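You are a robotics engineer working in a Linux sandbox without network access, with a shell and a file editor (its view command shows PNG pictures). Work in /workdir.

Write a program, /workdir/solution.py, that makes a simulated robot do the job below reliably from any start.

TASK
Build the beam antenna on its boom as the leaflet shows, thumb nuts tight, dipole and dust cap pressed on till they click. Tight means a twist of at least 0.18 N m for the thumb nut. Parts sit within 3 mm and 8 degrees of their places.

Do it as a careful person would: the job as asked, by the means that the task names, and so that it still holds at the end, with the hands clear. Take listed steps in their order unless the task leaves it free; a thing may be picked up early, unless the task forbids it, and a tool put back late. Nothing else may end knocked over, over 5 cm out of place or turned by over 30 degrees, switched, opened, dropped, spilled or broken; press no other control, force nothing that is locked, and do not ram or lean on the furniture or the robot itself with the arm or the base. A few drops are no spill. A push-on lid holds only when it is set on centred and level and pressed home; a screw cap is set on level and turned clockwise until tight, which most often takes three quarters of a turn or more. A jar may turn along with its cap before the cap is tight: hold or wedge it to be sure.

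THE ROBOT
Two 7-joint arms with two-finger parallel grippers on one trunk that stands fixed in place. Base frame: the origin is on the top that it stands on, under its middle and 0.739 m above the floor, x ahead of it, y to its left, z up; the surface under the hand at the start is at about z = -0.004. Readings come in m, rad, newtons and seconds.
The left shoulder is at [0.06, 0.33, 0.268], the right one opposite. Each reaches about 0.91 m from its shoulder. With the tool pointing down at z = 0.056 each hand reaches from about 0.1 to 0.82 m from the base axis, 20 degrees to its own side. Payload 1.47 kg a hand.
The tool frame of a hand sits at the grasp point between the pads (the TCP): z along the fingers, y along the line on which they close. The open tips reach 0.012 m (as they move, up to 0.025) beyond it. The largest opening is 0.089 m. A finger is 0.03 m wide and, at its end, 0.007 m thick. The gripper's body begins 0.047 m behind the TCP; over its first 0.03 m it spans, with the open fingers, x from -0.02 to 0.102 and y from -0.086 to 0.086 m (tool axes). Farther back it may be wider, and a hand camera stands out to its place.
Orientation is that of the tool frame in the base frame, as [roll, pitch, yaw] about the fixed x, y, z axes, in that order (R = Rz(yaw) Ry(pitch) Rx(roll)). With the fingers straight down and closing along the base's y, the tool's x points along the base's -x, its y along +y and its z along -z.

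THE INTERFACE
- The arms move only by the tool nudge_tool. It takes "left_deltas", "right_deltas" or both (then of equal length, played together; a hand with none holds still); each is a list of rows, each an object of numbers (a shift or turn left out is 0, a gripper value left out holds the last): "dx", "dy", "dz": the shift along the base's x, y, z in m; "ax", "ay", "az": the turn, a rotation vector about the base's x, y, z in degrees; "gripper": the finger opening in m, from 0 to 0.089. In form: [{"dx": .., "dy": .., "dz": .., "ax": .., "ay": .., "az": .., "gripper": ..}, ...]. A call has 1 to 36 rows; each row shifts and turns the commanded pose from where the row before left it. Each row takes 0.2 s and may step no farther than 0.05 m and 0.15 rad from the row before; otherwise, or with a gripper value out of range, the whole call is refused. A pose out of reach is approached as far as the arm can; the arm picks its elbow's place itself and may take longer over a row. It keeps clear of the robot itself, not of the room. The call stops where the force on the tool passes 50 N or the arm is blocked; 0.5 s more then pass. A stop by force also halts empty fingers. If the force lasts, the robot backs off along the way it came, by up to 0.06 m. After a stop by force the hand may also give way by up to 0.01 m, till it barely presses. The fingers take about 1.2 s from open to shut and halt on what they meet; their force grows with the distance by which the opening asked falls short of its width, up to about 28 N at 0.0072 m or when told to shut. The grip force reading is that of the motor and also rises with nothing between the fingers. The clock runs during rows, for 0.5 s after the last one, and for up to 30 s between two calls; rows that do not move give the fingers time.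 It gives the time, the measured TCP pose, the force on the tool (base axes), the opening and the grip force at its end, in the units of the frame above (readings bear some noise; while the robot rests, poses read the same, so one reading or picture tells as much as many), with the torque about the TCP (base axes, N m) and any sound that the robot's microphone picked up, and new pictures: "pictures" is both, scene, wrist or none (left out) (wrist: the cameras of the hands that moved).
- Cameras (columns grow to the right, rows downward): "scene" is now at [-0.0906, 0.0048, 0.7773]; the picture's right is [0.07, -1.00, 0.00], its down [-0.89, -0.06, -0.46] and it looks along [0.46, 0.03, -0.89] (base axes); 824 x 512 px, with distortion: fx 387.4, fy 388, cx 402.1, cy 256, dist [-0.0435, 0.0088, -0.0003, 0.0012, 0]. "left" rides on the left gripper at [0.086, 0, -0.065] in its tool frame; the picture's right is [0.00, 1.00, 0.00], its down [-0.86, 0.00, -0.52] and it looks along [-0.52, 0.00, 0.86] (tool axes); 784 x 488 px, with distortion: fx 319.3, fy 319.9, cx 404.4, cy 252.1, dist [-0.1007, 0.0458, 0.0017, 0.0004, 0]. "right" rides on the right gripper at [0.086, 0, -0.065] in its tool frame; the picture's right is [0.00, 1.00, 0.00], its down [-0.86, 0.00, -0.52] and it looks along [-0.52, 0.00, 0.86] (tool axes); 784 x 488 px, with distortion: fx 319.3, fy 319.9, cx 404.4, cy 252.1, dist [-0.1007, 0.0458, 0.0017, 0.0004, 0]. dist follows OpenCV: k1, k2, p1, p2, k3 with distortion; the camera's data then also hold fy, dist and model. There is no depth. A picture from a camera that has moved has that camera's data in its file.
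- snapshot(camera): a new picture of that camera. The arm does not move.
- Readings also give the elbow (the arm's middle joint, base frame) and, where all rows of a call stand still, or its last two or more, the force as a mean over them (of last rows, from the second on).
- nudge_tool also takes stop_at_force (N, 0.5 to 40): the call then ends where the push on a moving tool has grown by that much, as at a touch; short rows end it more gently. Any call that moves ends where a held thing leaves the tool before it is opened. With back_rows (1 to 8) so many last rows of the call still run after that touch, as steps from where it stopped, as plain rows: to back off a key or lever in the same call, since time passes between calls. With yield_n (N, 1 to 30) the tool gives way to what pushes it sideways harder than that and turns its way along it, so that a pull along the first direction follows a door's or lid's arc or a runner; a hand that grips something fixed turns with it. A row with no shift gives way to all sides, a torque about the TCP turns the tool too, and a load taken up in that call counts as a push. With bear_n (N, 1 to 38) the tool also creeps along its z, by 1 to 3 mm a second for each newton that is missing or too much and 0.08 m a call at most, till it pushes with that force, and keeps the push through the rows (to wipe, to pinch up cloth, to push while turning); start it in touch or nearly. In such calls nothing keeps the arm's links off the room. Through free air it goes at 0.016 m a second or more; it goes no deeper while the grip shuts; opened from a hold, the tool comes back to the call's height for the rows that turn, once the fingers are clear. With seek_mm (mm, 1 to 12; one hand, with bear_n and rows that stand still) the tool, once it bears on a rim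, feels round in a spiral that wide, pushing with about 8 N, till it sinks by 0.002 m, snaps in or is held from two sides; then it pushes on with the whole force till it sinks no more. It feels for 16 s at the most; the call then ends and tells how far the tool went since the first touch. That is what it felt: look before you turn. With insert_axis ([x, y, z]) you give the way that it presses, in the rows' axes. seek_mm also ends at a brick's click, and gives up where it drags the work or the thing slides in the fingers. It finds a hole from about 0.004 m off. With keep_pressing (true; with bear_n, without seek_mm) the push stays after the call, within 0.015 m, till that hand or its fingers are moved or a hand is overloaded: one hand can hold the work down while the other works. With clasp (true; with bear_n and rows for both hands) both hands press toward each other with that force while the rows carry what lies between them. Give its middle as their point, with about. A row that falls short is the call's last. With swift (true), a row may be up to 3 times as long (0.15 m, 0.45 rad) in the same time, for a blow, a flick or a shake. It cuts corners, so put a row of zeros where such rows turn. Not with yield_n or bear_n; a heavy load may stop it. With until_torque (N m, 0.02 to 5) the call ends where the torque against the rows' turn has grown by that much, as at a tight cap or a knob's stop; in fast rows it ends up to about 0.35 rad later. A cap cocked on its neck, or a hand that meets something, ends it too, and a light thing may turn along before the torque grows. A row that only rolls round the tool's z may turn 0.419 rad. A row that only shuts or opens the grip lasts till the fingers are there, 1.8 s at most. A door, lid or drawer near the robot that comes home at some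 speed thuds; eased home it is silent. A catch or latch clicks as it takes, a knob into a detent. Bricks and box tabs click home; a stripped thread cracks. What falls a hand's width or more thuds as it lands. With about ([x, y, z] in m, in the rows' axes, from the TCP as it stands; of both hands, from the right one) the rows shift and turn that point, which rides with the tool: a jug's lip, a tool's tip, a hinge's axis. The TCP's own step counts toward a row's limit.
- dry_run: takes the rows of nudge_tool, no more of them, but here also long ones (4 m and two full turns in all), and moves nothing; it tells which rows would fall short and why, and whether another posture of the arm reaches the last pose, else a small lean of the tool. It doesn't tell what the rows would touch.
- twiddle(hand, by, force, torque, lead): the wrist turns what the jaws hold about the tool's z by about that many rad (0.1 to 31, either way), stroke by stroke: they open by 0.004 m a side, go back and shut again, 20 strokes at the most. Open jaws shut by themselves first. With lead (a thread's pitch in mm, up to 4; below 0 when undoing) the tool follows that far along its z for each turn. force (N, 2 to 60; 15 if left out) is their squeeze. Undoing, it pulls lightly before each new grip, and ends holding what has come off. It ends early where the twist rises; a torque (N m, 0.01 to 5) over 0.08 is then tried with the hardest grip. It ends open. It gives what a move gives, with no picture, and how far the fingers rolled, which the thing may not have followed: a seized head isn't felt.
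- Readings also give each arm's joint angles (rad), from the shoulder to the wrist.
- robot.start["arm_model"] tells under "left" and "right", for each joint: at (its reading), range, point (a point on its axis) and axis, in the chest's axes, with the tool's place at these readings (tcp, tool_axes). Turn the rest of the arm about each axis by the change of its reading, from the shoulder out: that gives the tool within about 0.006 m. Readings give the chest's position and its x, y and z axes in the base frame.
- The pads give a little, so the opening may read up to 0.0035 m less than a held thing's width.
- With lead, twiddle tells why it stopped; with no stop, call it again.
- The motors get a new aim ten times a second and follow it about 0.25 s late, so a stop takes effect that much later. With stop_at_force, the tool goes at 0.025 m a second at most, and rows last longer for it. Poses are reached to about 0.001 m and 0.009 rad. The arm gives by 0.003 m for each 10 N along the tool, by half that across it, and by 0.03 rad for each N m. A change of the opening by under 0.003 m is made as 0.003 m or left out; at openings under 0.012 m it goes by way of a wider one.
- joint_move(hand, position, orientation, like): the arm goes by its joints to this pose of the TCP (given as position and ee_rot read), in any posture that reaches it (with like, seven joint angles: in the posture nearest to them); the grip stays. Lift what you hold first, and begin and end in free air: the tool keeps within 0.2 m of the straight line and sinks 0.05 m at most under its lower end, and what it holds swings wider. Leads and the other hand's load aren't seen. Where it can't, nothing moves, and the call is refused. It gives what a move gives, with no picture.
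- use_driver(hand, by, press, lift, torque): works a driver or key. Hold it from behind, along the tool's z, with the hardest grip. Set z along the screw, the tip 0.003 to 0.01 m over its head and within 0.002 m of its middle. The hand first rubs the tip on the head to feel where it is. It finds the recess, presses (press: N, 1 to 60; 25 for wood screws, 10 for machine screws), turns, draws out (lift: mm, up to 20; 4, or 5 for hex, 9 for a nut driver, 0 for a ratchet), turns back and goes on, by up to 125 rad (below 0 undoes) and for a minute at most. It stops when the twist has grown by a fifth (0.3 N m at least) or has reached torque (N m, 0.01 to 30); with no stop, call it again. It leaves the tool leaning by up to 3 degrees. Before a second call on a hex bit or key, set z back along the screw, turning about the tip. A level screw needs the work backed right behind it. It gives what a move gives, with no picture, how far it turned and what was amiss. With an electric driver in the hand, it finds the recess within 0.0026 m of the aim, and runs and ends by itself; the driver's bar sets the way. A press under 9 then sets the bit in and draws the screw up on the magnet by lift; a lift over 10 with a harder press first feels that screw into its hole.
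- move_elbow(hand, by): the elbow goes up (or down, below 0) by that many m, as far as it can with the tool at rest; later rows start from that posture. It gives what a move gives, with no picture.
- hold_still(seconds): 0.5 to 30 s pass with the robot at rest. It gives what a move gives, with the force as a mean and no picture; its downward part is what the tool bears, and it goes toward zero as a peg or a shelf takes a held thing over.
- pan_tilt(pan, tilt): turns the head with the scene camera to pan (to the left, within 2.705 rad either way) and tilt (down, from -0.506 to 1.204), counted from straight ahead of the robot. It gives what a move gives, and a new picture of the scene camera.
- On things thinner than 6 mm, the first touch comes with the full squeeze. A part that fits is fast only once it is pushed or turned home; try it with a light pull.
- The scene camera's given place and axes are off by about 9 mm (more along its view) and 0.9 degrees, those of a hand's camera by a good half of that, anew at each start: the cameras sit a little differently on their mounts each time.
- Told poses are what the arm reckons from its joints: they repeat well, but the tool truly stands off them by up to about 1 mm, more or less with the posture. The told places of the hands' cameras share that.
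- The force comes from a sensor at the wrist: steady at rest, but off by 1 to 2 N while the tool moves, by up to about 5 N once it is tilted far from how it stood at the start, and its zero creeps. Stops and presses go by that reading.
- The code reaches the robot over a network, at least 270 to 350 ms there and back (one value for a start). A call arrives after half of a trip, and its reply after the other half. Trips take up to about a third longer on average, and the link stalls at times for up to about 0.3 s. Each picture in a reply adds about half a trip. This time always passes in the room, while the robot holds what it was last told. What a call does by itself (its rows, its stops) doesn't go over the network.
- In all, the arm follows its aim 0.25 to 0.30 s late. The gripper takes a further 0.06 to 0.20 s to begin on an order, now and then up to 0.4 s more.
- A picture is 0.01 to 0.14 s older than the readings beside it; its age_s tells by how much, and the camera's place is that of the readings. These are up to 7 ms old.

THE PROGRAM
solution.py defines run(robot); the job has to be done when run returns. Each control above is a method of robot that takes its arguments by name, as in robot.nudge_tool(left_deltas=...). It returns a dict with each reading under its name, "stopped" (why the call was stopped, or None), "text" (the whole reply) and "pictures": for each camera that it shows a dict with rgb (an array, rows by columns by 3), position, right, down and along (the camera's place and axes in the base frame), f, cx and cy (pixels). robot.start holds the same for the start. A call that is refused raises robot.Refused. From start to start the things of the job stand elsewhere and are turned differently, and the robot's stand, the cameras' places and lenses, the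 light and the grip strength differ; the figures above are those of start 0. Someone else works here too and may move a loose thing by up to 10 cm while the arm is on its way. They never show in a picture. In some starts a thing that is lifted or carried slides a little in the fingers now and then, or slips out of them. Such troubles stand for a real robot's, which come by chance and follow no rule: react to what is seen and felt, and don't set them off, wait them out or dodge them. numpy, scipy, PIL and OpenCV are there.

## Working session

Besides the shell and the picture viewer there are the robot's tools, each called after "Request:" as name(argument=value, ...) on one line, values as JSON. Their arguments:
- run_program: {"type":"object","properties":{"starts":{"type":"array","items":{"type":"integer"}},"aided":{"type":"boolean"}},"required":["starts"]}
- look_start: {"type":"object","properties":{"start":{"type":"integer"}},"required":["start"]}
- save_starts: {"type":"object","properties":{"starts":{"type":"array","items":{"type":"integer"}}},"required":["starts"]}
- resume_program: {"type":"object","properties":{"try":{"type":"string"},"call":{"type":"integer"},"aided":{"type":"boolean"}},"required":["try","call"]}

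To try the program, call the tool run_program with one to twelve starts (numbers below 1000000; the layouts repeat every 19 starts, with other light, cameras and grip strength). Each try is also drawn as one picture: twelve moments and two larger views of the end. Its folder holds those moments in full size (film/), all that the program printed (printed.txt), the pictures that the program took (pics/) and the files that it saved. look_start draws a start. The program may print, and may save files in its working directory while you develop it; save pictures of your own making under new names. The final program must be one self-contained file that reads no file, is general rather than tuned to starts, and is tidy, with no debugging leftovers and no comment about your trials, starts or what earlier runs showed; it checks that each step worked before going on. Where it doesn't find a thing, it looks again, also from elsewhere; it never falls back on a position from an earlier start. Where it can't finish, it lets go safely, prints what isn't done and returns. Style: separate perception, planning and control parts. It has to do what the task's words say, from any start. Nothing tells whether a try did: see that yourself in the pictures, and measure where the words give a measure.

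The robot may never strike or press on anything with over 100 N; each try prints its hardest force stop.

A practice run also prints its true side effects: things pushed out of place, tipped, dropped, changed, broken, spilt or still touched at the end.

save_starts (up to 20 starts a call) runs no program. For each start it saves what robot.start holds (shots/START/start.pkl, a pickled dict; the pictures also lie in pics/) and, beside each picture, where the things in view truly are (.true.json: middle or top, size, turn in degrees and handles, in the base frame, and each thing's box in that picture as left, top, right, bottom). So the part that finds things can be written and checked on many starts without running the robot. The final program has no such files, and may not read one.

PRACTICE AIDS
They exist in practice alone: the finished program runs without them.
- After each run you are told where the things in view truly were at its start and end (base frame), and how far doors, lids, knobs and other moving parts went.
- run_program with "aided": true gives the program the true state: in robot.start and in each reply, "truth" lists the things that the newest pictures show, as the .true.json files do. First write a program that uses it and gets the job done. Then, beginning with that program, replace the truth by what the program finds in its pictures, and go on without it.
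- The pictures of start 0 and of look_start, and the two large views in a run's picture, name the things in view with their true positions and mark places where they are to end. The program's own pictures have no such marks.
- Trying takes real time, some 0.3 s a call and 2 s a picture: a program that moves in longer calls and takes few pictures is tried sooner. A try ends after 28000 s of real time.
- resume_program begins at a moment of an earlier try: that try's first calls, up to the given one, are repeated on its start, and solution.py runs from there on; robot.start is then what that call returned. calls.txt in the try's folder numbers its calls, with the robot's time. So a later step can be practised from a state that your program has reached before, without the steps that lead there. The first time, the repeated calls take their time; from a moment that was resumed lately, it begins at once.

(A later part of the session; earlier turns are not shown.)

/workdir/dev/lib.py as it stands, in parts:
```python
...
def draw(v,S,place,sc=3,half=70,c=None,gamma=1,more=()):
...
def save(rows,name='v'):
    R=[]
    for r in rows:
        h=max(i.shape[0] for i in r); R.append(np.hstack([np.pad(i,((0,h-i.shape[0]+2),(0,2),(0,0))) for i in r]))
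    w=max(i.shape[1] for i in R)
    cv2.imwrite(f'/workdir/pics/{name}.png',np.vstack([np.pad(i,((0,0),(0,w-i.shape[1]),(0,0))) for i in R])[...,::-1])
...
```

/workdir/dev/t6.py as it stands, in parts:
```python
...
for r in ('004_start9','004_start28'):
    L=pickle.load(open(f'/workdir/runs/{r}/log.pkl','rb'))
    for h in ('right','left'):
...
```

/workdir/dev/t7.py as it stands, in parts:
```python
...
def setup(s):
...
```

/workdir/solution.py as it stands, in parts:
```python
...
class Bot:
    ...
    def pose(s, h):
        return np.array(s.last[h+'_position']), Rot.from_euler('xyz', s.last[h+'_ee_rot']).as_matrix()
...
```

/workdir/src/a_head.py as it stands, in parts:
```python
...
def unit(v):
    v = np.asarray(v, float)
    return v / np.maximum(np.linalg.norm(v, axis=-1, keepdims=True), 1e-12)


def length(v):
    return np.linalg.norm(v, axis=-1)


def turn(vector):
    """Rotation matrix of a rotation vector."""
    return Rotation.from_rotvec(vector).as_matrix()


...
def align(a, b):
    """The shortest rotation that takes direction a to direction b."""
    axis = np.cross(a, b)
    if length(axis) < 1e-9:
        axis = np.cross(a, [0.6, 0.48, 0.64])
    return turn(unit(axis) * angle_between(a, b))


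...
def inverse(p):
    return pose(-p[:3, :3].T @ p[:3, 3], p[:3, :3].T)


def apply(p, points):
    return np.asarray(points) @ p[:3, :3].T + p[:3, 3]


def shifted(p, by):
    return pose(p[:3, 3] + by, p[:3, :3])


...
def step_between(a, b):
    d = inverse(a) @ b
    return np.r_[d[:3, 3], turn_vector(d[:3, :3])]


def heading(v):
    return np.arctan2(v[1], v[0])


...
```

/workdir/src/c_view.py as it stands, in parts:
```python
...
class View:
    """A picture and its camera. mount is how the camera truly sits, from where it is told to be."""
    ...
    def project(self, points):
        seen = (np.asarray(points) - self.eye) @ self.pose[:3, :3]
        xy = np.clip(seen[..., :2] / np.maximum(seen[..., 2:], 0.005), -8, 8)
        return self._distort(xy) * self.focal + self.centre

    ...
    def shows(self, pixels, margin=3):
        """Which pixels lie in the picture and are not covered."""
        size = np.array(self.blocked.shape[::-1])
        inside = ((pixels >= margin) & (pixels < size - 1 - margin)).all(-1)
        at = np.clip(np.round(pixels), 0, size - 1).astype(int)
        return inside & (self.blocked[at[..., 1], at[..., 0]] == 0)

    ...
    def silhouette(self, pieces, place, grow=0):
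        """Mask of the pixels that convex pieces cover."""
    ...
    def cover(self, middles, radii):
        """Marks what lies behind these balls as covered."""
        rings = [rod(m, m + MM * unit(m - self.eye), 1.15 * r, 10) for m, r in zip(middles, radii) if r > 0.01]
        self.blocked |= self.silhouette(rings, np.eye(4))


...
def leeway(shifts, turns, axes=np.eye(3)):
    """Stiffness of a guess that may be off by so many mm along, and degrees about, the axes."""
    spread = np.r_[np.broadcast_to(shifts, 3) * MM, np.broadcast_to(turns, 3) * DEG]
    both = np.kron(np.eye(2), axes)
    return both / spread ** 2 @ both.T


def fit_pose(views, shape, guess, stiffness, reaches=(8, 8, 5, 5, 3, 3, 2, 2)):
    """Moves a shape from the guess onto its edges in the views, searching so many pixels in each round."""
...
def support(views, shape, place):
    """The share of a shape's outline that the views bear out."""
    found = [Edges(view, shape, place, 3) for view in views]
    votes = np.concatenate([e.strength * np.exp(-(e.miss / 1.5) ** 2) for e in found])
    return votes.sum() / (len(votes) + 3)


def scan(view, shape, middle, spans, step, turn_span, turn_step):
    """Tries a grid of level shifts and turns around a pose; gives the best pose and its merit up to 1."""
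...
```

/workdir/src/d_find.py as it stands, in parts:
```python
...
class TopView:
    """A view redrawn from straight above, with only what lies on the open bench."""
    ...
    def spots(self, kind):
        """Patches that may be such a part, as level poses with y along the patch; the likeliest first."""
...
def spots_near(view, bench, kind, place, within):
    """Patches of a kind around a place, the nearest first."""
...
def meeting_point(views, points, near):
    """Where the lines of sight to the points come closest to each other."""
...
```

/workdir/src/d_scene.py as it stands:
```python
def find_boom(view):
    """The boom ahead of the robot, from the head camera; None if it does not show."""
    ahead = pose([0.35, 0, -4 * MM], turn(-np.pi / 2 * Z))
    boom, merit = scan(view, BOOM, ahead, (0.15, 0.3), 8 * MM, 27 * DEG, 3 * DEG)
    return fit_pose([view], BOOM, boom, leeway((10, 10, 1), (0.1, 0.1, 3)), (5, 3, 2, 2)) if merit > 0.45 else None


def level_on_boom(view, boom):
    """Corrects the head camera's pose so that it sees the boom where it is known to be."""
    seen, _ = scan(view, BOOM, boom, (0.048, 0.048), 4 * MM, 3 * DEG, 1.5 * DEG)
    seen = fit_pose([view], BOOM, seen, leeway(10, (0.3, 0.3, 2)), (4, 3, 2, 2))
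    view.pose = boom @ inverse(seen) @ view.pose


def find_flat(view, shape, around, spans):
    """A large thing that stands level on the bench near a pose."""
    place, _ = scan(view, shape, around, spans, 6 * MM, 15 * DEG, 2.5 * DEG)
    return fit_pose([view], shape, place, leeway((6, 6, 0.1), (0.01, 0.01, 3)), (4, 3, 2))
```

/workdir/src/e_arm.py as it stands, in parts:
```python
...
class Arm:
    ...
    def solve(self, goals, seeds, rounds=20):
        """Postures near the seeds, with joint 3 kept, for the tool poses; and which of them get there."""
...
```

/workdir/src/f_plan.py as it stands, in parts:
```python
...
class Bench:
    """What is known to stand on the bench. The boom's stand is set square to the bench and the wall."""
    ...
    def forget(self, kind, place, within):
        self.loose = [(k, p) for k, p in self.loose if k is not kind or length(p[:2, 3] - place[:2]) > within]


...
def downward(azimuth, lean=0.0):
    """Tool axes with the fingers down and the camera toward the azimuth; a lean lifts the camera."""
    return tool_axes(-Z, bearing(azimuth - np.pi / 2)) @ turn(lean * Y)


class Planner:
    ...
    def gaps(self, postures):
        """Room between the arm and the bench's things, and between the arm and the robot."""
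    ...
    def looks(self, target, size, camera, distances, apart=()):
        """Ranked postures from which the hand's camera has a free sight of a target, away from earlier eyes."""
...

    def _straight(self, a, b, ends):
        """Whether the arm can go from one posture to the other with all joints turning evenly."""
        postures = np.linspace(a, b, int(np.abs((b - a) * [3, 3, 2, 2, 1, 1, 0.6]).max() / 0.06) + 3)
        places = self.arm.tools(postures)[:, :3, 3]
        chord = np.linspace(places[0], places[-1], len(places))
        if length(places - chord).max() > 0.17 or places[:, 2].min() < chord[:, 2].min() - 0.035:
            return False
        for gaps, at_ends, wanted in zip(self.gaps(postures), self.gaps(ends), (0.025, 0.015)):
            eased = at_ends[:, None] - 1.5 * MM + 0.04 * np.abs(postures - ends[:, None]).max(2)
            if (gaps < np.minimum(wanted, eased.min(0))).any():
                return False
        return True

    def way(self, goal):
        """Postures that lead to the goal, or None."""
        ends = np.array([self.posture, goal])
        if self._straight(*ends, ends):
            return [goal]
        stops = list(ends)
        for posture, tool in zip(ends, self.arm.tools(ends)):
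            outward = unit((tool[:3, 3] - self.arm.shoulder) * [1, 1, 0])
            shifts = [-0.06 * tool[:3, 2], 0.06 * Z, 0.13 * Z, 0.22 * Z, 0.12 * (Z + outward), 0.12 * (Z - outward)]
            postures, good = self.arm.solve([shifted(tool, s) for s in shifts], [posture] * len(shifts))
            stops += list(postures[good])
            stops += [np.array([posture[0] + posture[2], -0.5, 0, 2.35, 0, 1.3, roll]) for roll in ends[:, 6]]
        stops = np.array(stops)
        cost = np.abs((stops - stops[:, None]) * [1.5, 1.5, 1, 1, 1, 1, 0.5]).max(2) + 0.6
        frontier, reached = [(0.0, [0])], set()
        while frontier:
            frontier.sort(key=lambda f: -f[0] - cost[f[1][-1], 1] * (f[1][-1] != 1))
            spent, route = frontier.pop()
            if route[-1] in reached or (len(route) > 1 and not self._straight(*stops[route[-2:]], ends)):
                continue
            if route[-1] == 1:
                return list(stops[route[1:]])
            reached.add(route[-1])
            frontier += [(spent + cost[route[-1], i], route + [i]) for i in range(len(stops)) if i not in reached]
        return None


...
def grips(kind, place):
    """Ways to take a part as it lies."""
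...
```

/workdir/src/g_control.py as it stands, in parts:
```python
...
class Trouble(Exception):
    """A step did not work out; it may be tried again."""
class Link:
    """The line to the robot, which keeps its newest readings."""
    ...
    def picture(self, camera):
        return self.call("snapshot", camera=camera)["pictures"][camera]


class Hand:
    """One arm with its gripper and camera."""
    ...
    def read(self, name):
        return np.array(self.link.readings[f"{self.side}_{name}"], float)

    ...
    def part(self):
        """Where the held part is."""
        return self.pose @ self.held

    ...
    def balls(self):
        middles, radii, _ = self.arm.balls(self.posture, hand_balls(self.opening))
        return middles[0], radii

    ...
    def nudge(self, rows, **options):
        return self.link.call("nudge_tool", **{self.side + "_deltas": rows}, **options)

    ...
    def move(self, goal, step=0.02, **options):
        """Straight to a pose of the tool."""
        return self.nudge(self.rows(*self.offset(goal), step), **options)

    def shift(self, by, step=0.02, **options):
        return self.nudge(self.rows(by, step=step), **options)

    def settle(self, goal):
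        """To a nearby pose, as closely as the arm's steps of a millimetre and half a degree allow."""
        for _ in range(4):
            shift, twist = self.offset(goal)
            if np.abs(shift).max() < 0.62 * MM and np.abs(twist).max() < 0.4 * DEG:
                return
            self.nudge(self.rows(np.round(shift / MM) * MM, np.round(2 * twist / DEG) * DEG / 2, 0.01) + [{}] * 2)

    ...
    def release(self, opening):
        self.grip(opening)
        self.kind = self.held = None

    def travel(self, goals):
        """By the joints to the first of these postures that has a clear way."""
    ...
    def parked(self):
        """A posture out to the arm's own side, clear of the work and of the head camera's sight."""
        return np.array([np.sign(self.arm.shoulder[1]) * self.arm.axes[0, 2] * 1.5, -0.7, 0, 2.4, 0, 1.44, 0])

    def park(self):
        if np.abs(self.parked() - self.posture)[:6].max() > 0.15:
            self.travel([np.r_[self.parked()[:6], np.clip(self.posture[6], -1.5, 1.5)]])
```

```bash
cd /workdir && cat > src/f_seats.py <<'E'


class Seat:
    """Where a part belongs, in the boom's axes; entry is how far above it the part first meets its mate."""

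    def __init__(self, kind, along, height, entry):
        self.kind, self.place, self.entry = kind, pose(np.array([along, 0, height]) * MM), entry * MM
        self.name = f"{kind.name} {along + 194} mm from the red end"


SEATS = ([Seat(SADDLES, x, 72.6, 26) for x in STUD_PLACES]
         + [Seat(kind, x, 83.1, 17) for kind, x in zip(ELEMENTS, STUD_PLACES)]
         + [Seat(NUTS, x, 94.1, 9) for x in STUD_PLACES]
         + [Seat(DIPOLES, SOCKET_PLACE, 94.6, 9), Seat(CAPS, SOCKET_PLACE, 111.5, 9.5)])
E
cat > src/h_job.py <<'E'


# ======================================================================
# The job
# ======================================================================

KINDS = [SADDLES, NUTS, CAPS, DIPOLES] + ELEMENTS
SEEN = 0.42


class Job:
    def __init__(self, robot):
        self.link = Link(robot)
        self.hands = left, right = Hand(self.link, "left"), Hand(self.link, "right")
        left.other, right.other = right, left
        self.bench = None
        self.head_mount = np.eye(4)
        self.waiting = list(SEATS)

    def head_view(self, picture=None):
        view = View(picture or self.link.picture("scene"), self.head_mount)
        for hand in self.hands:
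            view.cover(*hand.balls())
        return view

    def set_up(self):
        view = self.head_view(self.link.readings["pictures"]["scene"])
        boom = find_boom(view)
        self.bench = Bench(boom, [hand.arm.shoulder for hand in self.hands])
        self.find_furniture(view)
        for hand in self.hands:
            hand.bench = self.bench
        for hand in self.hands:
            hand.other.park()
            self.calibrate(hand)
            self.bench.boom = hand.boom
        self.hands[-1].park()
        view = self.head_view()
        level_on_boom(view, self.bench.boom)
        self.head_mount = inverse(view.told) @ view.pose
        self.find_furniture(view)
        self.survey(view)

    def find_furniture(self, view):
        boom = self.bench.boom
        self.bench.leaflet = find_flat(view, LEAFLET, boom @ pose([-0.02, 0.24, 0]), (0.15, 0.15))
        self.bench.board = find_flat(view, BOARD, boom @ pose([0.33, 0.02, 0]), (0.12, 0.12))

    def calibrate(self, hand):
        boom = self.bench.boom
        target = apply(boom, 0.05 * Z)
        outward = heading(target - hand.arm.shoulder)
        views, tools = [], []
        for around, lean, distance in ((-135, 10, 0.24), (-60, 0, 0.22), (0, 25, 0.26), (60, 5, 0.2), (135, 15, 0.24)):
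            choices = list(itertools.product((0, 15, -15, 30, -30), (0, 10, 20), (0, 0.04)))
            axes = [downward(outward + (around + a) * DEG, (lean + b) * DEG) for a, b, _ in choices]
            goals = [pose(target - a @ apply(hand.camera, (distance + c[2]) * Z), a) for a, c in zip(axes, choices)]
            ranked = hand.planner().ranked(goals, np.abs(choices) @ [0.01, 0.01, 3], 0.025)
            try:
                hand.travel([posture for _, _, posture in ranked])
            except Trouble:
                continue
            views.append(hand.view())
            tools.append(hand.pose)
        boom, _ = scan(views[0], BOOM, boom, (0.03, 0.03), 3 * MM, 3 * DEG, 1 * DEG)
        hand.mount, hand.boom = calibrate(views, tools, hand.opening, boom)
        if support(views, BOOM, hand.boom) < 0.55:
            raise Trouble("the boom does not show clearly")

    def survey(self, view):
        top = TopView(view, self.bench)
        hidden = [(kind, place) for kind, place in self.bench.loose if not view.shows(view.project(place[:3, 3]))]
        self.bench.loose = [(kind, spot) for kind in KINDS for spot in top.spots(kind)] + hidden

    def examine(self, hand, kind, spot):
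        """The pose of the part near a spot from two sides, and those views; None if there is none."""
        sightings = []
        distances = (0.22, 0.27) if kind.long else (0.17, 0.21, 0.26)
        eyes = []
        for _ in range(4):
            hand.travel(hand.planner().looks(spot[:3, 3], 0.025, hand.camera, distances, eyes))
            view = hand.view()
            eyes.append(view.eye)
            near = spots_near(view, self.bench, kind, spot[:3, 3], 0.14)
            if not near:
                continue
            spot = near[0]
            if sightings:
                views, points = zip(sightings[-1], (view, spot[:3, 3]))
                place, merit = identify(views, kind, pose(meeting_point(views, points, spot[:3, 3]), spot[:3, :3]))
                if merit > SEEN:
                    return place, list(views)
            sightings.append((view, spot[:3, 3]))
        return None

    def choose_grip(self, hand, kind, place, options):
        """The grip, the opening before it and the posture to start from."""
        for spare, room in ((16 * MM, 1.5 * MM), (9 * MM, 1 * MM)):
            spare = min(spare, 11 * MM) if kind in ELEMENTS else spare
            found = []
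            for width in {grip.width for grip in options}:
                some = [grip for grip in options if grip.width == width]
                planner = hand.planner(width + spare)
                ranked = planner.ranked([place @ grip.tool for grip in some], [grip.cost for grip in some], room)
                found += [(cost, some[i], posture, planner) for cost, i, posture in ranked[:12]]
            for _, grip, posture, planner in sorted(found, key=lambda f: f[0]):
                start = planner.backed_off(posture, 0.05, room)
                if start is not None:
                    return grip, grip.width + spare, start
        raise Trouble(f"no grip on the {kind.name} is in reach")

    def pick(self, hand, kind, place, views):
        self.bench.forget(kind, place[:3, 3], 0.03)
        grip, opening, start = self.choose_grip(hand, kind, place, grips(kind, place))
        hand.grip(opening)
        hand.travel([start])
        view = hand.view()
        place = fit_pose(views + [view], kind.shape, place, leeway(2, 4), (4, 3, 2, 2))
        if support([view], kind.shape, place) < 0.25:
            raise Trouble(f"the {kind.name} has moved")
        above, goal = hand.pose, place @ grip.tool
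        if hand.move(goal, 5 * MM, stop_at_force=6)["stopped"]:
            hand.move(above)
            raise Trouble(f"the fingers met something at the {kind.name}")
        hand.settle(goal)
        held = inverse(hand.pose) @ place
        hand.grip(grip.width - 8 * MM)
        hand.kind, hand.held = kind, squared(held, grip)
        if abs(hand.opening - grip.width) > 4 * MM:
            hand.release(opening)
            hand.move(above)
            raise Trouble(f"the fingers missed the {kind.name}")
        hand.move(above, 0.01)
        self.inspect(hand)

    def inspect(self, hand):
        view = hand.view()
        kind, tool = hand.kind, hand.pose
        place = fit_pose([view], kind.shape, hand.part, leeway((1.5, 0.1, 0.4), (0.2, 2, 0.2), hand.held[:3, :3].T))
        hand.held = inverse(tool) @ place
        if support([view], kind.shape, place) < 0.2:
            raise Trouble(f"the {kind.name} has slipped")
        return view

    def fetch(self, kind):
        for spot in [place for k, place in self.bench.loose if k is kind]:
            hand = min(self.hands, key=lambda h: length(h.arm.shoulder - spot[:3, 3]))
            hand.other.park()
            self.bench.forget(kind, spot[:3, 3], 0.005)
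            found = self.examine(hand, kind, spot)
            if found:
                self.pick(hand, kind, *found)
                return hand
        raise Trouble(f"no {kind.name} was found")

    def present(self, hand, seat):
        """Brings the held part right over its seat, just short of touching; gives the seat's pose."""
        alikes = seat.kind.alikes(seat.place)
        hover = (seat.entry + 14 * MM) * Z
        tools = [shifted(hand.boom @ place @ inverse(hand.held), hover + 0.015 * Z) for place in alikes]
        ranked = hand.planner().ranked(tools, np.zeros(len(tools)))
        hand.travel([posture for _, _, posture in ranked])
        place = min(alikes, key=lambda p: length(step_between(hand.boom @ p, hand.part)[3:]))
        hand.settle(shifted(hand.boom @ place @ inverse(hand.held), hover))
        view = self.inspect(hand)
        view.blocked |= view.silhouette(seat.kind.shape.pieces, hand.part, 3)
        for kind, built in self.bench.built:
            view.blocked |= view.silhouette(kind.shape.pieces, built, 4)
        boom = fit_pose([view], BOOM, hand.boom, leeway((1, 1, 0.3), (0.02, 0.02, 0.1)), (4, 3, 2, 2))
        hand.settle(shifted(boom @ place @ inverse(hand.held), (seat.entry + 2 * MM) * Z))
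        return boom @ place

    def slip_on(self, hand, seat):
        goal = self.present(hand, seat)
        if hand.shift(-6 * MM * Z, MM, stop_at_force=4)["stopped"]:
            hand.nudge([{}] * 2, bear_n=6, seek_mm=4, insert_axis=[0, 0, -1])
        hand.shift((goal[2, 3] - hand.part[2, 3] + 5 * MM) * Z, 3 * MM, stop_at_force=6)
        hand.shift((goal[2, 3] - hand.part[2, 3] - 2 * MM) * Z, MM, stop_at_force=4)
        if hand.part[2, 3] - goal[2, 3] > 5 * MM:
            raise Trouble(f"the {seat.name} does not go down")
        self.let_go(hand)

    def let_go(self, hand):
        hand.release(hand.opening + 12 * MM)
        hand.shift(-0.05 * hand.pose[:3, 2])

    def build(self, seat):
        hand = self.fetch(seat.kind)
        self.slip_on(hand, seat)
        self.bench.built.append((seat.kind, self.bench.boom @ seat.place))
        hand.view()


def run(robot):
    job = Job(robot)
    job.set_up()
    for seat in SEATS[:8]:
        job.build(seat)
E
python - <<'E'
import re
p='/workdir/src/f_plan.py'; s=open(p).read()
s=s.replace('''    def _straight(self, a, b, ends):''','''    def backed_off(self, posture, by, room):
        """The posture from which the tool goes straight ahead by so much to this one; None if that way is not clear."""
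        tool = self.arm.tools(posture)[0]
        goals = np.array([tool @ pose(-d * Z) for d in np.linspace(0, by, 8)])
        postures, good = self.arm.solve(goals, [posture] * len(goals))
        to_bench, to_robot = self.gaps(postures)
        smooth = np.abs(np.diff(postures, axis=0)).max() < 0.15
        return postures[-1] if good.all() and smooth and to_bench.min() > 0.7 * room and to_robot.min() > 3 * MM else None

    def _straight(self, a, b, ends):''')
s+='''

def squared(held, grip):
    """A part's pose in the hand once the shut jaws have centred it and turned it square to them."""
    closing = held[:3, :3] @ grip.tool[:3, 1]
    return pose(held[:3, 3] * [1, 0, 1] + inverse(grip.tool)[1, 3] * Y, align(closing, Y) @ held[:3, :3])
'''
open(p,'w').write(s)
E
cat > dev/debug.py <<'E'


# ---- debug ----
import os, pickle, time, traceback, functools
cv2.setNumThreads(1)
np.set_printoptions(precision=2, suppress=True, linewidth=170)
def show(p): return '[%s | %s]'%(' '.join('%.1f'%v for v in p[:3,3]*1000),' '.join('%.1f'%v for v in Rotation.from_matrix(p[:3,:3]).as_euler('xyz',degrees=True)))
class D: log=None; n=0; t=0; truth=[]; out=None; job=None; calls=[]
def say(*a):
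    line='%3d %4.0f '%(D.n,D.t)+' '.join(str(x) for x in a)
    if D.out: D.out.write(line+'\n'); D.out.flush()
    else: print(line)
def _slim(r):
    r=dict(r); r['pictures']={c:{k:v for k,v in p.items() if k!='rgb'} for c,p in (r.get('pictures') or {}).items()}; return r
def _fmt(v):
    if isinstance(v,np.ndarray) and v.shape==(4,4): return show(v)
    if isinstance(v,(float,np.floating)): return '%.4g'%v
    if isinstance(v,(Kind,Seat)): return v.name[:18]
    if isinstance(v,Hand): return v.side
    if isinstance(v,Grip): return 'grip(w%.0f lean%.0f c%.1f)'%(v.width/MM,v.lean/DEG,v.cost)
    if isinstance(v,tuple): return ' '.join(_fmt(x) for x in v)
    if isinstance(v,(bool,np.bool_,str,int)): return str(v)
    return ''
_call=Link.call
def _logged(self,name,**a):
    try: r=_call(self,name,**a)
    except Trouble as e:
        D.n+=1
        if D.log: pickle.dump((name,a,str(e)),D.log); D.log.flush()
        say('REFUSED',str(e)[:200]); raise
    D.n+=1; D.t=r.get('time_s',D.t)
    if r.get('truth'): D.truth=r['truth']
    if D.log: pickle.dump((name,a,_slim(r)),D.log); D.log.flush()
    extra=[l for l in r['text'].split('\n') if l and not l.startswith(('left','right','time_s','chest','head','Picture','picture'))]
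    if name in('nudge_tool','twiddle','joint_move','hold_still') and (r.get('stopped') or name=='twiddle' or 'bear_n' in a or r.get('sound')):
        h=a.get('hand') or ('left' if 'left_deltas' in a else 'right')
        say('   >',name,{k:v for k,v in a.items() if 'deltas' not in k and k not in('position','like','orientation','hand','insert_axis')},'z%.1f'%(r[h+'_position'][2]*1000),'F',r[h+'_force'],' | '.join(extra)[:260])
    return r
Link.call=_logged
def trace(owner,name,before=False):
    f=getattr(owner,name,None) if owner else globals().get(name)
    if f is None: return
    @functools.wraps(f)
    def g(*a,**k):
        if before: say('##',name,_fmt(a))
        try: r=f(*a,**k)
        except Trouble as e: say('!!',name,_fmt(a),'TROUBLE',e); raise
        if not before: say(name,_fmt(a),'->',_fmt(r))
        return r
    if owner: setattr(owner,name,g)
    else: globals()[name]=g
def true_near(kind,p):
    T=[x for x in D.truth if x['name'].endswith(kind.name)]
    if not T: return ''
    x=min(T,key=lambda x:length(np.array(x['centre'])-p[:3,3]))
    return 'err %s yaw %s tilt %s'%(((p[:3,3]-x['centre'])*1000).round(1),x.get('yaw'),x.get('tilt'))
exec(HOOKS)
_run=run
def run(robot):
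    if not getattr(robot,'replay',False):
        D.log=open('log.pkl','wb'); D.out=open('trace.txt','w'); pickle.dump(('start',{},_slim(robot.start)),D.log)
    D.truth=robot.start.get('truth',[])
    t=time.process_time()
    try: (globals().get('experiment') or _run)(robot)
    except Exception: say(traceback.format_exc())
    say('END cpu %.0f'%(time.process_time()-t))
    if D.log: print(' '*3000)
E
cat > dev/hooks.py <<'E'
_init=Job.__init__
def _i(self,robot): _init(self,robot); D.job=self
Job.__init__=_i
for n in ('build','set_up'): trace(Job,n,True)
for n in ('choose_grip',): trace(Job,n)
trace(None,'calibrate')
_identify=identify
def identify(views,kind,spot):
    p,m=_identify(views,kind,spot); say('identify',kind.name,show(p),'%.2f'%m,true_near(kind,p)); return p,m
_inspect=Job.inspect
def _ins(self,hand):
    b=hand.held
    v=_inspect(self,hand); say('inspect',show(b),'->',show(hand.held),'sup %.2f'%support([v],hand.kind.shape,hand.part),'open %.1f'%(hand.opening/MM),true_near(hand.kind,hand.part)); return v
Job.inspect=_ins
_present=Job.present
def _pre(self,hand,seat):
    g=_present(self,hand,seat); say('present goal-nominal',(g[:3,3]-(hand.boom@seat.place)[:3,3])*1000,'part-goal',(hand.part[:3,3]-g[:3,3])*1000); return g
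Job.present=_pre
E
cat > dev/build.sh <<'E'
#!/bin/bash
# build.sh [final | experiment-file]
cd /workdir
if [ "$1" = final ]; then cat src/*.py > solution.py; else
{ echo "import os; os.environ['OMP_NUM_THREADS']=os.environ['OPENBLAS_NUM_THREADS']='1'"; cat src/*.py; sed -e '/^exec(HOOKS)/{r dev/hooks.py' -e 'd}' dev/debug.py; [ -n "$1" ] && cat dev/$1.py; } > solution.py; fi
python -m py_compile solution.py && rm -rf __pycache__ && wc -l solution.py
E
chmod +x dev/build.sh
cat > dev/x1.py <<'E'
def _survey(self,view):
    T=D.T0
    self.bench.loose=[(k,pose(x['centre'],turn(x['yaw']*DEG*Z))) for k in KINDS for x in T if x['name'].endswith(k.name)]
Job.survey=_survey
def experiment(robot):
    D.T0=robot.start['truth']
    _run(robot)
E
dev/build.sh x1
```

```text
1489 solution.py
```

Request:
run_program(starts=[11], aided=true)

```text
start 11: the program ran to its end; ended at 28 s after 16 calls; force stops 0; side effects: none; picture: runs/007_start11/film.png
truly, at the start (base frame, m): element saddle middle [0.268, -0.238, 0.005], turned 2.0 degrees; red element middle [0.394, 0.289, 0.016], turned -61.0 degrees; element saddle middle [0.36, -0.589, 0.005], turned 37.0 degrees; gold element middle [0.356, 0.355, 0.016], turned -61.0 degrees; element saddle middle [0.213, -0.467, 0.005], turned -67.0 degrees; green element middle [0.412, 0.256, 0.016], turned -61.0 degrees; element saddle middle [0.191, -0.365, 0.005], turned 170.0 degrees; blue element middle [0.375, 0.322, 0.016], turned -61.0 degrees; thumb nut middle [0.468, -0.532, 0.001], turned -25.0 degrees; thumb nut middle [0.152, -0.173, 0.001], turned 156.0 degrees; thumb nut middle [0.456, -0.311, 0.009], turned 133.0 degrees; thumb nut middle [0.537, -0.362, 0.001], turned -32.0 degrees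; loop dipole middle [0.435, 0.216, 0.025], turned -61.0 degrees; dust cap middle [0.266, -0.556, 0.002], turned -153.0 degrees; antenna leaflet middle [0.611, -0.059, 0.127], turned -88.0 degrees; antenna boom middle [0.358, -0.072, 0.042], turned -88.0 degrees
truly, at the end (base frame, m): element saddle middle [0.268, -0.238, 0.005], turned 2.0 degrees; red element middle [0.394, 0.289, 0.016], turned -61.0 degrees; gold element middle [0.356, 0.355, 0.016], turned -61.0 degrees; element saddle middle [0.213, -0.467, 0.005], turned -67.0 degrees; green element middle [0.412, 0.256, 0.016], turned -61.0 degrees; element saddle middle [0.191, -0.365, 0.005], turned 170.0 degrees; blue element middle [0.375, 0.322, 0.016], turned -61.0 degrees; thumb nut middle [0.152, -0.173, 0.001], turned 156.0 degrees; thumb nut middle [0.456, -0.311, 0.009], turned 133.0 degrees; thumb nut middle [0.537, -0.362, 0.001], turned -32.0 degrees; loop dipole middle [0.435, 0.216, 0.025], turned -61.0 degrees; antenna boom middle [0.358, -0.072, 0.042], turned -88.0 degrees; antenna leaflet middle [0.611, -0.059, 0.127], turned -88.0 degrees; steward radio middle [0.165, -0.81, 0.073], turned -85.0 degrees; steward radio middle [0.274, -0.806, 0.073], turned -90.0 degrees; parts board middle [0.391, -0.404, -0.002], turned -88.0 degrees
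  0    0 ## set_up 
 16   27 calibrate   0.0888 [356.1 -74.0 -1.3 | 0.1 -0.0 -86.9] -> [-2.3 -0.0 -4.5 | -0.2 0.3 0.1] [357.3 -72.0 -6.3 | 0.0 0.0 -87.4]
 16   27 !! set_up  TROUBLE the left arm has no clear way
 16   27 Traceback (most recent call last):
  File "solution.py", line 1479, in run
    try: (globals().get('experiment') or _run)(robot)
         ~~~~~~~~~~~~~~~~~~~~~~~~~~~~~~~~~~~~~^^^^^^^
  File "solution.py", line 1489, in experiment
    _run(robot)
    ~~~~^^^^^^^
  File "solution.py", line 1396, in run
    job.set_up()
    ~~~~~~~~~~^^
  File "solution.py", line 1444, in g
    try: r=f(*a,**k)
           ~^^^^^^^^
  File "solution.py", line 1234, in set_up
    hand.other.park()
    ~~~~~~~~~~~~~~~^^
  File "solution.py", line 1200, in park
    self.travel([np.r_[self.parked()[:6], np.clip(self.posture[6], -1.5, 1.5)]])
    ~~~~~~~~~~~^^^^^^^^^^^^^^^^^^^^^^^^^^^^^^^^^^^^^^^^^^^^^^^^^^^^^^^^^^^^^^^^^
  File "solution.py", line 1181, in travel
    raise Trouble(f"the {self.side} arm has no clear way")
<run_path>.Trouble: the left arm has no clear way

 16   27 END cpu 2
```

```bash
cd /workdir && cat runs/007*/trace.txt | cut -c1-260
```

```text
cat: 'runs/007*/trace.txt': No such file or directory
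```

```bash
cd /workdir && sed -i "s/if not getattr(robot,'replay',False):/if type(robot).__name__ not in ('Replay','Sim'):/" dev/debug.py && cat > dev/replay.py <<'E'
# from replay import *; R=play('012_start3', stop=call_no, exp=None)  -> runs current src against logged replies
from lib import *
import lib
exec(open('/workdir/dev/debug.py').read().replace('exec(HOOKS)',open('/workdir/dev/hooks.py').read()),lib.__dict__)
from lib import *
def rundir(n): return sorted(glob.glob(f'/workdir/runs/{n}'+('' if '_start' in n else '*')))[0]
def load(n):
    f=open(rundir(n)+'/log.pkl','rb'); L=[]
    while True:
        try: L.append(pickle.load(f))
        except EOFError: return L
def withrgb(n,L,i):
    r=dict(L[i][2]); r['pictures']={c:dict(p,rgb=cv2.imread(f'{rundir(n)}/pics/{i+1 if i else 0:03d}_{c}.png')[...,::-1]) for c,p in r['pictures'].items()}; return r
class Halt(BaseException): pass
class Replay:
    class Refused(Exception): pass
    def __init__(s,n,stop): s.n=n; s.L=load(n); s.i=0; s.stop=stop; s.start=withrgb(n,s.L,0)
    def __getattr__(s,name):
        def f(**a):
            s.i+=1
            if s.i>=len(s.L) or s.i>s.stop: raise Halt('end')
            if s.L[s.i][0]!=name: raise Halt(f'diverged at {s.i}: {name} vs {s.L[s.i][0]}')
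            if isinstance(s.L[s.i][2],str): raise s.Refused(s.L[s.i][2])
            return withrgb(s.n,s.L,s.i)
        return f
def play(n,stop=10**9,exp=None,quiet=0):
    if exp: exec(open(f'/workdir/dev/{exp}.py').read(),lib.__dict__)
    R=Replay(n,stop); D.n=0; frames={}
    say0=lib.say; lib.say=lambda *a: say0(*a) if D.n>=quiet else None
    try: lib.run(R)
    except Halt as e:
        print('HALT',e); tb=e.__traceback__
        while tb: frames[tb.tb_frame.f_code.co_name]=dict(tb.tb_frame.f_locals); tb=tb.tb_next
    lib.say=say0
    return D.job,frames
E
cat > dev/t8.py <<'E'
from t7 import *
v,b,H=setup(11)
for h in H:
    p=h.planner(); q=h.parked(); print(h.side,q,p.gaps(q[None]),show(h.arm.tools(q)[0]))
E
cd dev && python t8.py; cat ../runs/007*/calls.txt | tr '\n' ';'
```

```text
left [-1.5  -0.7   0.    2.4   0.    1.44  0.  ] (array([0.07]), array([0.16])) [79.7 606.7 312.0 | -180.0 -0.1 85.9]
right [-1.5  -0.7   0.    2.4   0.    1.44  0.  ] (array([0.07]), array([0.16])) [79.7 -606.6 312.0 | 180.0 -0.1 -85.9]
1 5.0 s joint_move;2 7.3 s joint_move;3 8.7 s hold_still;4 9.0 s snapshot;5 12.7 s joint_move;6 14.1 s hold_still;7 14.4 s snapshot;8 16.9 s joint_move;9 18.2 s hold_still;10 18.5 s snapshot;11 21.1 s joint_move;12 22.4 s hold_still;13 22.8 s snapshot;14 25.6 s joint_move;15 27.0 s hold_still;16 27.3 s snapshot;
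```

View /workdir/runs/007_start11/film.png

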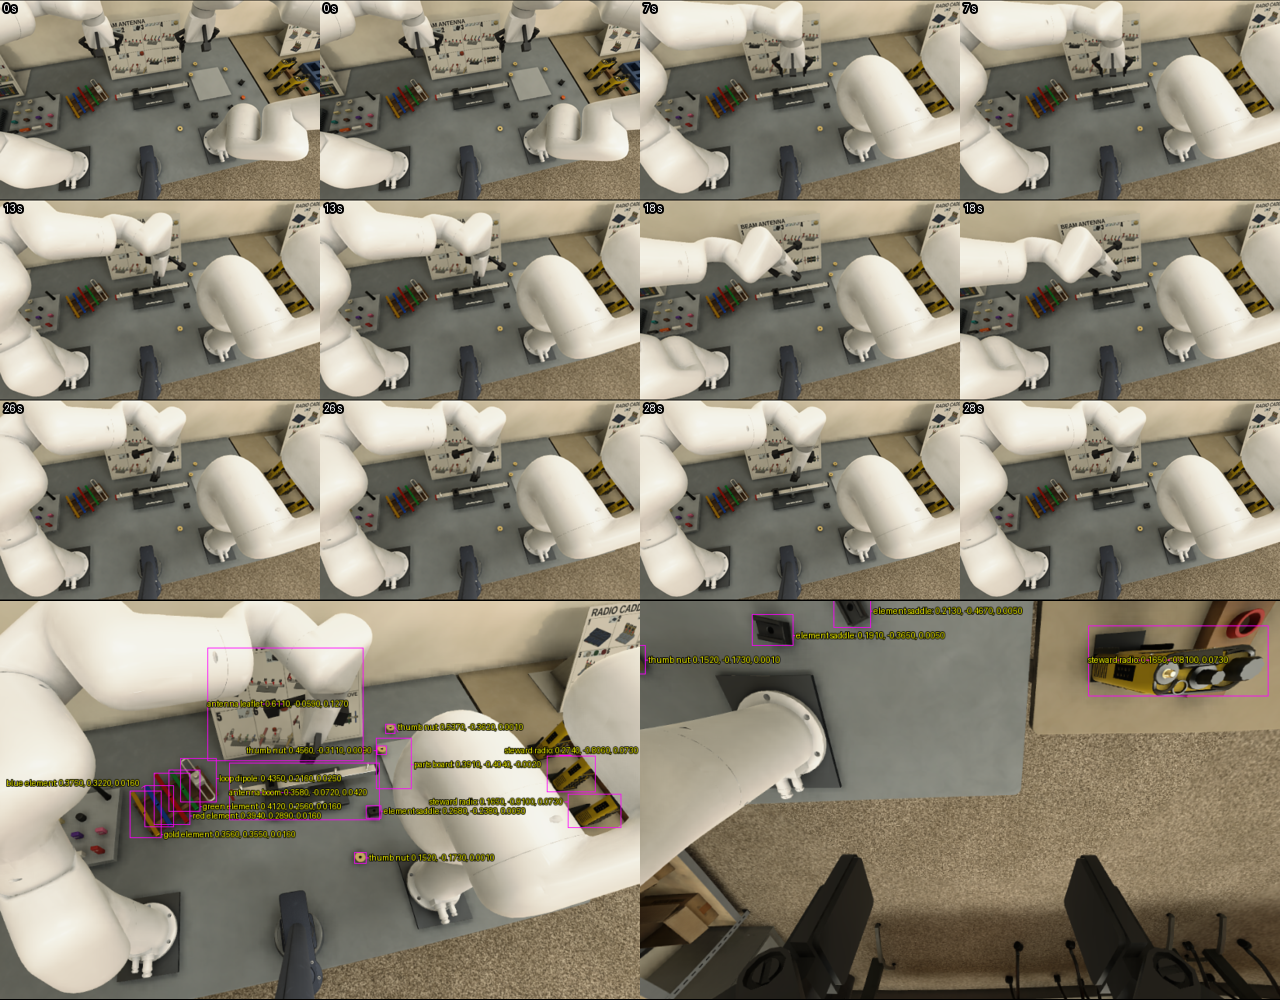

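```bash
cd /workdir && python - <<'E'
p='/workdir/src/f_plan.py'; s=open(p).read()
s=s.replace('''        places = self.arm.tools(postures)[:, :3, 3]
        chord = np.linspace(places[0], places[-1], len(places))
        if length(places - chord).max() > 0.17 or places[:, 2].min() < chord[:, 2].min() - 0.035:
            return False
''','')
s=s.replace('''    def way(self, goal):
        """Postures that lead to the goal, or None."""
        ends = np.array([self.posture, goal])
        if self._straight(*ends, ends):
            return [goal]
''','''    def _legs(self, a, b):
        """Stops on the way from one posture to the other, between which the tool goes fairly straight."""
        places = self.arm.tools(np.linspace(a, b, 15))[:, :3, 3]
        chord = np.linspace(places[0], places[-1], len(places))
        if length(places - chord).max() < 0.17 and places[:, 2].min() > chord[:, 2].min() - 0.035:
            return [b]
        return self._legs(a, (a + b) / 2) + self._legs((a + b) / 2, b)

    def way(self, goal):
        """Postures that lead to the goal, or None."""
        ends = np.array([self.posture, goal])
        if self._straight(*ends, ends):
            return self._legs(*ends)
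''')
s=s.replace("return list(stops[route[1:]])","return [leg for a, b in zip(route, route[1:]) for leg in self._legs(stops[a], stops[b])]")
open(p,'w').write(s)
p='/workdir/src/h_job.py'; s=open(p).read()
s=s.replace('''            self.bench.boom = hand.boom
        self.hands[-1].park()
        view = self.head_view()
        level_on_boom(view, self.bench.boom)
        self.head_mount = inverse(view.told) @ view.pose
        self.find_furniture(view)
        self.survey(view)
''','''            self.bench.boom = hand.boom
            level_on_boom(view, self.bench.boom)
            self.find_furniture(view)
            self.sweep(hand)
        self.head_mount = inverse(view.told) @ view.pose

    def sweep(self, hand):
        side = -np.sign(hand.arm.shoulder[1])
        for x, y in ((0.08, -0.14), (0.12, 0.12), (0.4, 0.14), (0.4, -0.12)):
            target = apply(self.bench.boom, [side * x, y, 0.01])
            hand.travel(hand.planner().overviews(target, hand.camera))
            self.survey(hand.view())
''')
open(p,'w').write(s)
p='/workdir/src/f_plan.py'; s=open(p).read()
s=s.replace('''    def backed_off(self''','''    def overviews(self, target, camera):
        """Ranked postures from which the hand's camera looks down on a wide stretch around a target."""
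        tools, costs = [], []
        for azimuth, lean, distance in itertools.product(range(0, 360, 30), (25, 10, -5), (0.36, 0.3, 0.44)):
            axes = downward(azimuth * DEG, lean * DEG)
            tools.append(pose(target - axes @ apply(camera, distance * unit([0, -0.12, 1])), axes))
            costs.append((25 - lean) / 30 + 5 * abs(distance - 0.36))
        return [posture for _, _, posture in self.ranked(tools, costs, 0.03)]

    def backed_off(self''')
open(p,'w').write(s)
p='/workdir/src/g_control.py'; s=open(p).read()
s=s.replace('''clear of the work and of the head camera's sight."""''','''clear of the work."""''').replace("self.arm.axes[0, 2] * 1.5, -0.7","self.arm.axes[0, 2] * 0.9, -0.7")
open(p,'w').write(s)
E
dev/build.sh x1
```

```text
1507 solution.py
```

Request:
run_program(starts=[11], aided=true)

```text
start 11: the program ran to its end; ended at 263 s after 147 calls; force stops 0; side effects: beam boom is still touched; beam saddle2 is still touched; picture: runs/008_start11/film.png
truly, at the start (base frame, m): element saddle middle [0.268, -0.238, 0.005], turned 2.0 degrees; red element middle [0.394, 0.289, 0.016], turned -61.0 degrees; element saddle middle [0.36, -0.589, 0.005], turned 37.0 degrees; gold element middle [0.356, 0.355, 0.016], turned -61.0 degrees; element saddle middle [0.213, -0.467, 0.005], turned -67.0 degrees; green element middle [0.412, 0.256, 0.016], turned -61.0 degrees; element saddle middle [0.191, -0.365, 0.005], turned 170.0 degrees; blue element middle [0.375, 0.322, 0.016], turned -61.0 degrees; thumb nut middle [0.468, -0.532, 0.001], turned -25.0 degrees; thumb nut middle [0.152, -0.173, 0.001], turned 156.0 degrees; thumb nut middle [0.456, -0.311, 0.009], turned 133.0 degrees; thumb nut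 middle [0.537, -0.362, 0.001], turned -32.0 degrees; loop dipole middle [0.435, 0.216, 0.025], turned -61.0 degrees; dust cap middle [0.266, -0.556, 0.002], turned -153.0 degrees; antenna leaflet middle [0.611, -0.059, 0.127], turned -88.0 degrees; antenna boom middle [0.358, -0.072, 0.042], turned -88.0 degrees
truly, at the end (base frame, m): element saddle middle [0.345, 0.09, 0.068], turned 94.0 degrees; red element middle [0.394, 0.289, 0.016], turned -61.0 degrees; element saddle middle [0.355, -0.065, 0.068], turned 93.0 degrees; gold element middle [0.356, 0.355, 0.016], turned -61.0 degrees; element saddle middle [0.36, -0.149, 0.073], turned -87.0 degrees; green element middle [0.412, 0.256, 0.016], turned -61.0 degrees; element saddle middle [0.191, -0.365, 0.005], turned 170.0 degrees; blue element middle [0.375, 0.322, 0.016], turned -61.0 degrees; thumb nut middle [0.468, -0.532, 0.001], turned -25.0 degrees; thumb nut middle [0.152, -0.173, 0.001], turned 156.0 degrees; thumb nut middle [0.456, -0.311, 0.009], turned 133.0 degrees; thumb nut middle [0.537, -0.362, 0.001], turned -32.0 degrees; loop dipole middle [0.435, 0.216, 0.025], turned -61.0 degrees; antenna boom middle [0.355, -0.073, 0.042], turned -86.0 degrees; antenna leaflet middle [0.611, -0.059, 0.127], turned -88.0 degrees; parts board middle [0.391, -0.404, -0.002], turned -88.0 degrees
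```

```bash
cd /workdir && cat runs/008*/trace.txt | cut -c1-330
```

```text
  0    0 ## set_up 
 16   26 calibrate   0.0888 [356.1 -74.0 -1.3 | 0.1 -0.0 -86.9] -> [-2.3 -0.1 -4.7 | -0.2 0.3 0.1] [357.2 -72.0 -6.2 | 0.0 0.0 -87.4]
 44   69 calibrate   0.0888 [360.2 -81.0 -6.2 | 0.0 0.0 -87.4] -> [-0.0 2.5 -4.5 | -0.3 0.4 0.0] [357.9 -72.7 -6.0 | 0.0 -0.0 -87.9]
 56   87 ## build  saddle 31 mm from 
 63   98 identify saddle [268.2 -238.1 4.4 | 0.1 0.7 1.5] 0.74 err [ 0.2 -0.1 -0.6] yaw 2.0 tilt 0
 63   98 choose_grip  right saddle [268.2 -238.1 4.4 | 0.1 0.7 1.5]  -> grip(w24 lean0 c0.0) 0.04 
 72  114 inspect [0.1 0.0 23.5 | 180.0 0.0 90.0] -> [-0.5 0.1 23.5 | -176.5 0.0 90.1] sup 0.75 open 23.9 err [-0.2 -0.6 -0.5] yaw 2.0 tilt 0
 77  123 inspect [-0.5 0.1 23.5 | -176.5 0.0 90.1] -> [0.5 0.1 23.0 | -179.3 0.1 90.1] sup 0.64 open 23.9 err [-0.3  0.3 -0.1] yaw 92.0 tilt 3
 79  127 present goal-nominal [ 0.01  0.29 -0.04] part-goal [-0.06 -0.41 27.68]
 80  128    > nudge_tool {'stop_at_force': 4} z116.0 F [0.0, 0.3, -0.2] stopped in row 4 (right hand): the force on the tool changed by as much as was asked; the commanded pose now lies on the row's line, as far along as the tool got
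 81  148    > nudge_tool {'bear_n': 6, 'seek_mm': 4} z91.0 F [10.8, -4.7, 5.6] the right tool went since the first touch: [-0.0053, -0.0008, 0.0]
 82  149    > nudge_tool {'stop_at_force': 6} z91.3 F [-2.3, 0.0, 0.2] stopped in row 2 (right hand): the force on the tool changed by as much as was asked; the commanded pose now lies on the row's line, as far along as the tool got
 83  151    > nudge_tool {'stop_at_force': 4} z91.2 F [-2.2, -0.1, 0.6] stopped in row 4 (right hand): the force on the tool changed by as much as was asked; the commanded pose now lies on the row's line, as far along as the tool got
 87  155 ## build  saddle 186 mm from
 94  167 identify saddle [360.8 -588.7 4.6 | 0.1 0.7 37.4] 0.71 err [ 0.8  0.3 -0.4] yaw 37.0 tilt 0
 94  167 choose_grip  right saddle [360.8 -588.7 4.6 | 0.1 0.7 37.4]  -> grip(w30 lean0 c0.0) 0.046 
105  184 inspect [0.0 0.0 23.2 | 180.0 -0.1 -0.0] -> [-0.2 0.0 23.0 | 180.0 0.0 0.0] sup 0.76 open 29.9 err [0.5 0.2 0.1] yaw 37.0 tilt 0
110  193 inspect [-0.2 0.0 23.0 | 180.0 0.0 0.0] -> [0.1 0.0 22.9 | 180.0 0.5 0.0] sup 0.74 open 29.9 err [-0.2  0.4 -0.2] yaw 92.0 tilt 0
112  197 present goal-nominal [-0.38 -0.67 -0.13] part-goal [ 0.02 -0.61 28.22]
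113  199    > nudge_tool {'stop_at_force': 4} z116.9 F [0.1, 0.2, 0.3] stopped in row 5 (right hand): the force on the tool changed by as much as was asked; the commanded pose now lies on the row's line, as far along as the tool got
114  205    > nudge_tool {'bear_n': 6, 'seek_mm': 4} z90.8 F [0.3, -0.1, 0.3] the right tool went since the first touch: [-0.0033, 0.0003, -0.026] | stopped in row 2 (right hand): it sank and bears again, or is held from two sides; the commanded pose is now the measured one
116  208    > nudge_tool {'stop_at_force': 4} z90.8 F [0.2, -0.3, 0.4] stopped in row 7 (right hand): the force on the tool changed by as much as was asked; the commanded pose now lies on the row's line, as far along as the tool got
120  213 ## build  saddle 271 mm from
127  222 identify saddle [214.0 -467.7 2.0 | 2.6 -0.1 -67.5] 0.52 err [ 1.  -0.7 -3. ] yaw -67.0 tilt 0
127  222 choose_grip  right saddle [214.0 -467.7 2.0 | 2.6 -0.1 -67.5]  -> grip(w24 lean-30 c3.3) 0.04 
137  237 inspect [7.6 0.0 21.4 | -150.2 -0.0 90.0] -> [5.2 0.0 21.1 | -150.9 -0.0 90.0] sup 0.68 open 23.9 err [-1.3 -0.4 -0.7] yaw -67.0 tilt 1
142  244 inspect [5.2 0.0 21.1 | -150.9 -0.0 90.0] -> [5.1 0.0 21.0 | -151.6 -0.0 89.9] sup 0.73 open 23.9 err [-1.1  0.4 -0.4] yaw -88.0 tilt 1
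143  246 present goal-nominal [-0.45 -0.78 -0.1 ] part-goal [-0.46 -0.16 28.26]
144  248    > nudge_tool {'stop_at_force': 4} z113.4 F [-0.1, 0.1, -0.6] stopped in row 5 (right hand): the force on the tool changed by as much as was asked; the commanded pose now lies on the row's line, as far along as the tool got
145  260    > nudge_tool {'bear_n': 6, 'seek_mm': 4} z93.6 F [0.0, -0.6, 0.3] the right tool went since the first touch: [-0.0013, 0.001, 0.0] | stopped in row 2 (right hand): it sank and bears again, or is held from two sides; the commanded pose is now the measured one
147  263    > nudge_tool {'stop_at_force': 4} z93.6 F [0.2, -0.2, 0.3] stopped in row 3 (right hand): the force on the tool changed by as much as was asked; the commanded pose now lies on the row's line, as far along as the tool got
147  263 !! build  saddle 271 mm from TROUBLE the saddle 271 mm from the red end does not go down
147  263 Traceback (most recent call last):
  File "solution.py", line 1497, in run
    try: (globals().get('experiment') or _run)(robot)
         ~~~~~~~~~~~~~~~~~~~~~~~~~~~~~~~~~~~~~^^^^^^^
  File "solution.py", line 1507, in experiment
    _run(robot)
    ~~~~^^^^^^^
  File "solution.py", line 1416, in run
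    job.build(seat)
    ~~~~~~~~~^^^^^^
  File "solution.py", line 1462, in g
    try: r=f(*a,**k)
           ~^^^^^^^^
  File "solution.py", line 1407, in build
    self.slip_on(hand, seat)
    ~~~~~~~~~~~~^^^^^^^^^^^^
  File "solution.py", line 1398, in slip_on
    raise Trouble(f"the {seat.name} does not go down")
<run_path>.Trouble: the saddle 271 mm from the red end does not go down

147  263 END cpu 7
```

```bash
cd /workdir/dev && cat > t9.py <<'E'
from replay import *
job,F=play('008',127,'x1',999)
f=F['pick']; r1=[draw(v,SADDLE,f['place'],3,55,gamma=0.6) for v in f['views']]
job,F=play('008',78,None,999); f=F['present']; h=f['hand']; v=f['view']
L=load('008'); 
r1.append(draw(v,BOOM,f['boom'],1,(392,244),c=(392,244),gamma=0.7))
job,F=play('008',110,None,999); f=F['present']; h=f['hand']; v=f['view']; v.blocked[:]=0
r2=[draw(v,BOOM,f['boom'],1.6,(392,160),c=(392,200),gamma=0.7,more=[(SADDLE,h.part)])]
save([r1,r2])
print(L[80][2]['text'])
E
python t9.py
```

```text
[ WARN:0@1.801] global loadsave.cpp:275 findDecoder imread_('/workdir/runs/008_start11/pics/008_left.png'): can't open/read file: check file path/integrity
Traceback (most recent call last):
  File "/workdir/dev/t9.py", line 3, in <module>
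    f=F['pick']; r1=[draw(v,SADDLE,f['place'],3,55,gamma=0.6) for v in f['views']]
      ~^^^^^^^^
KeyError: 'pick'
```

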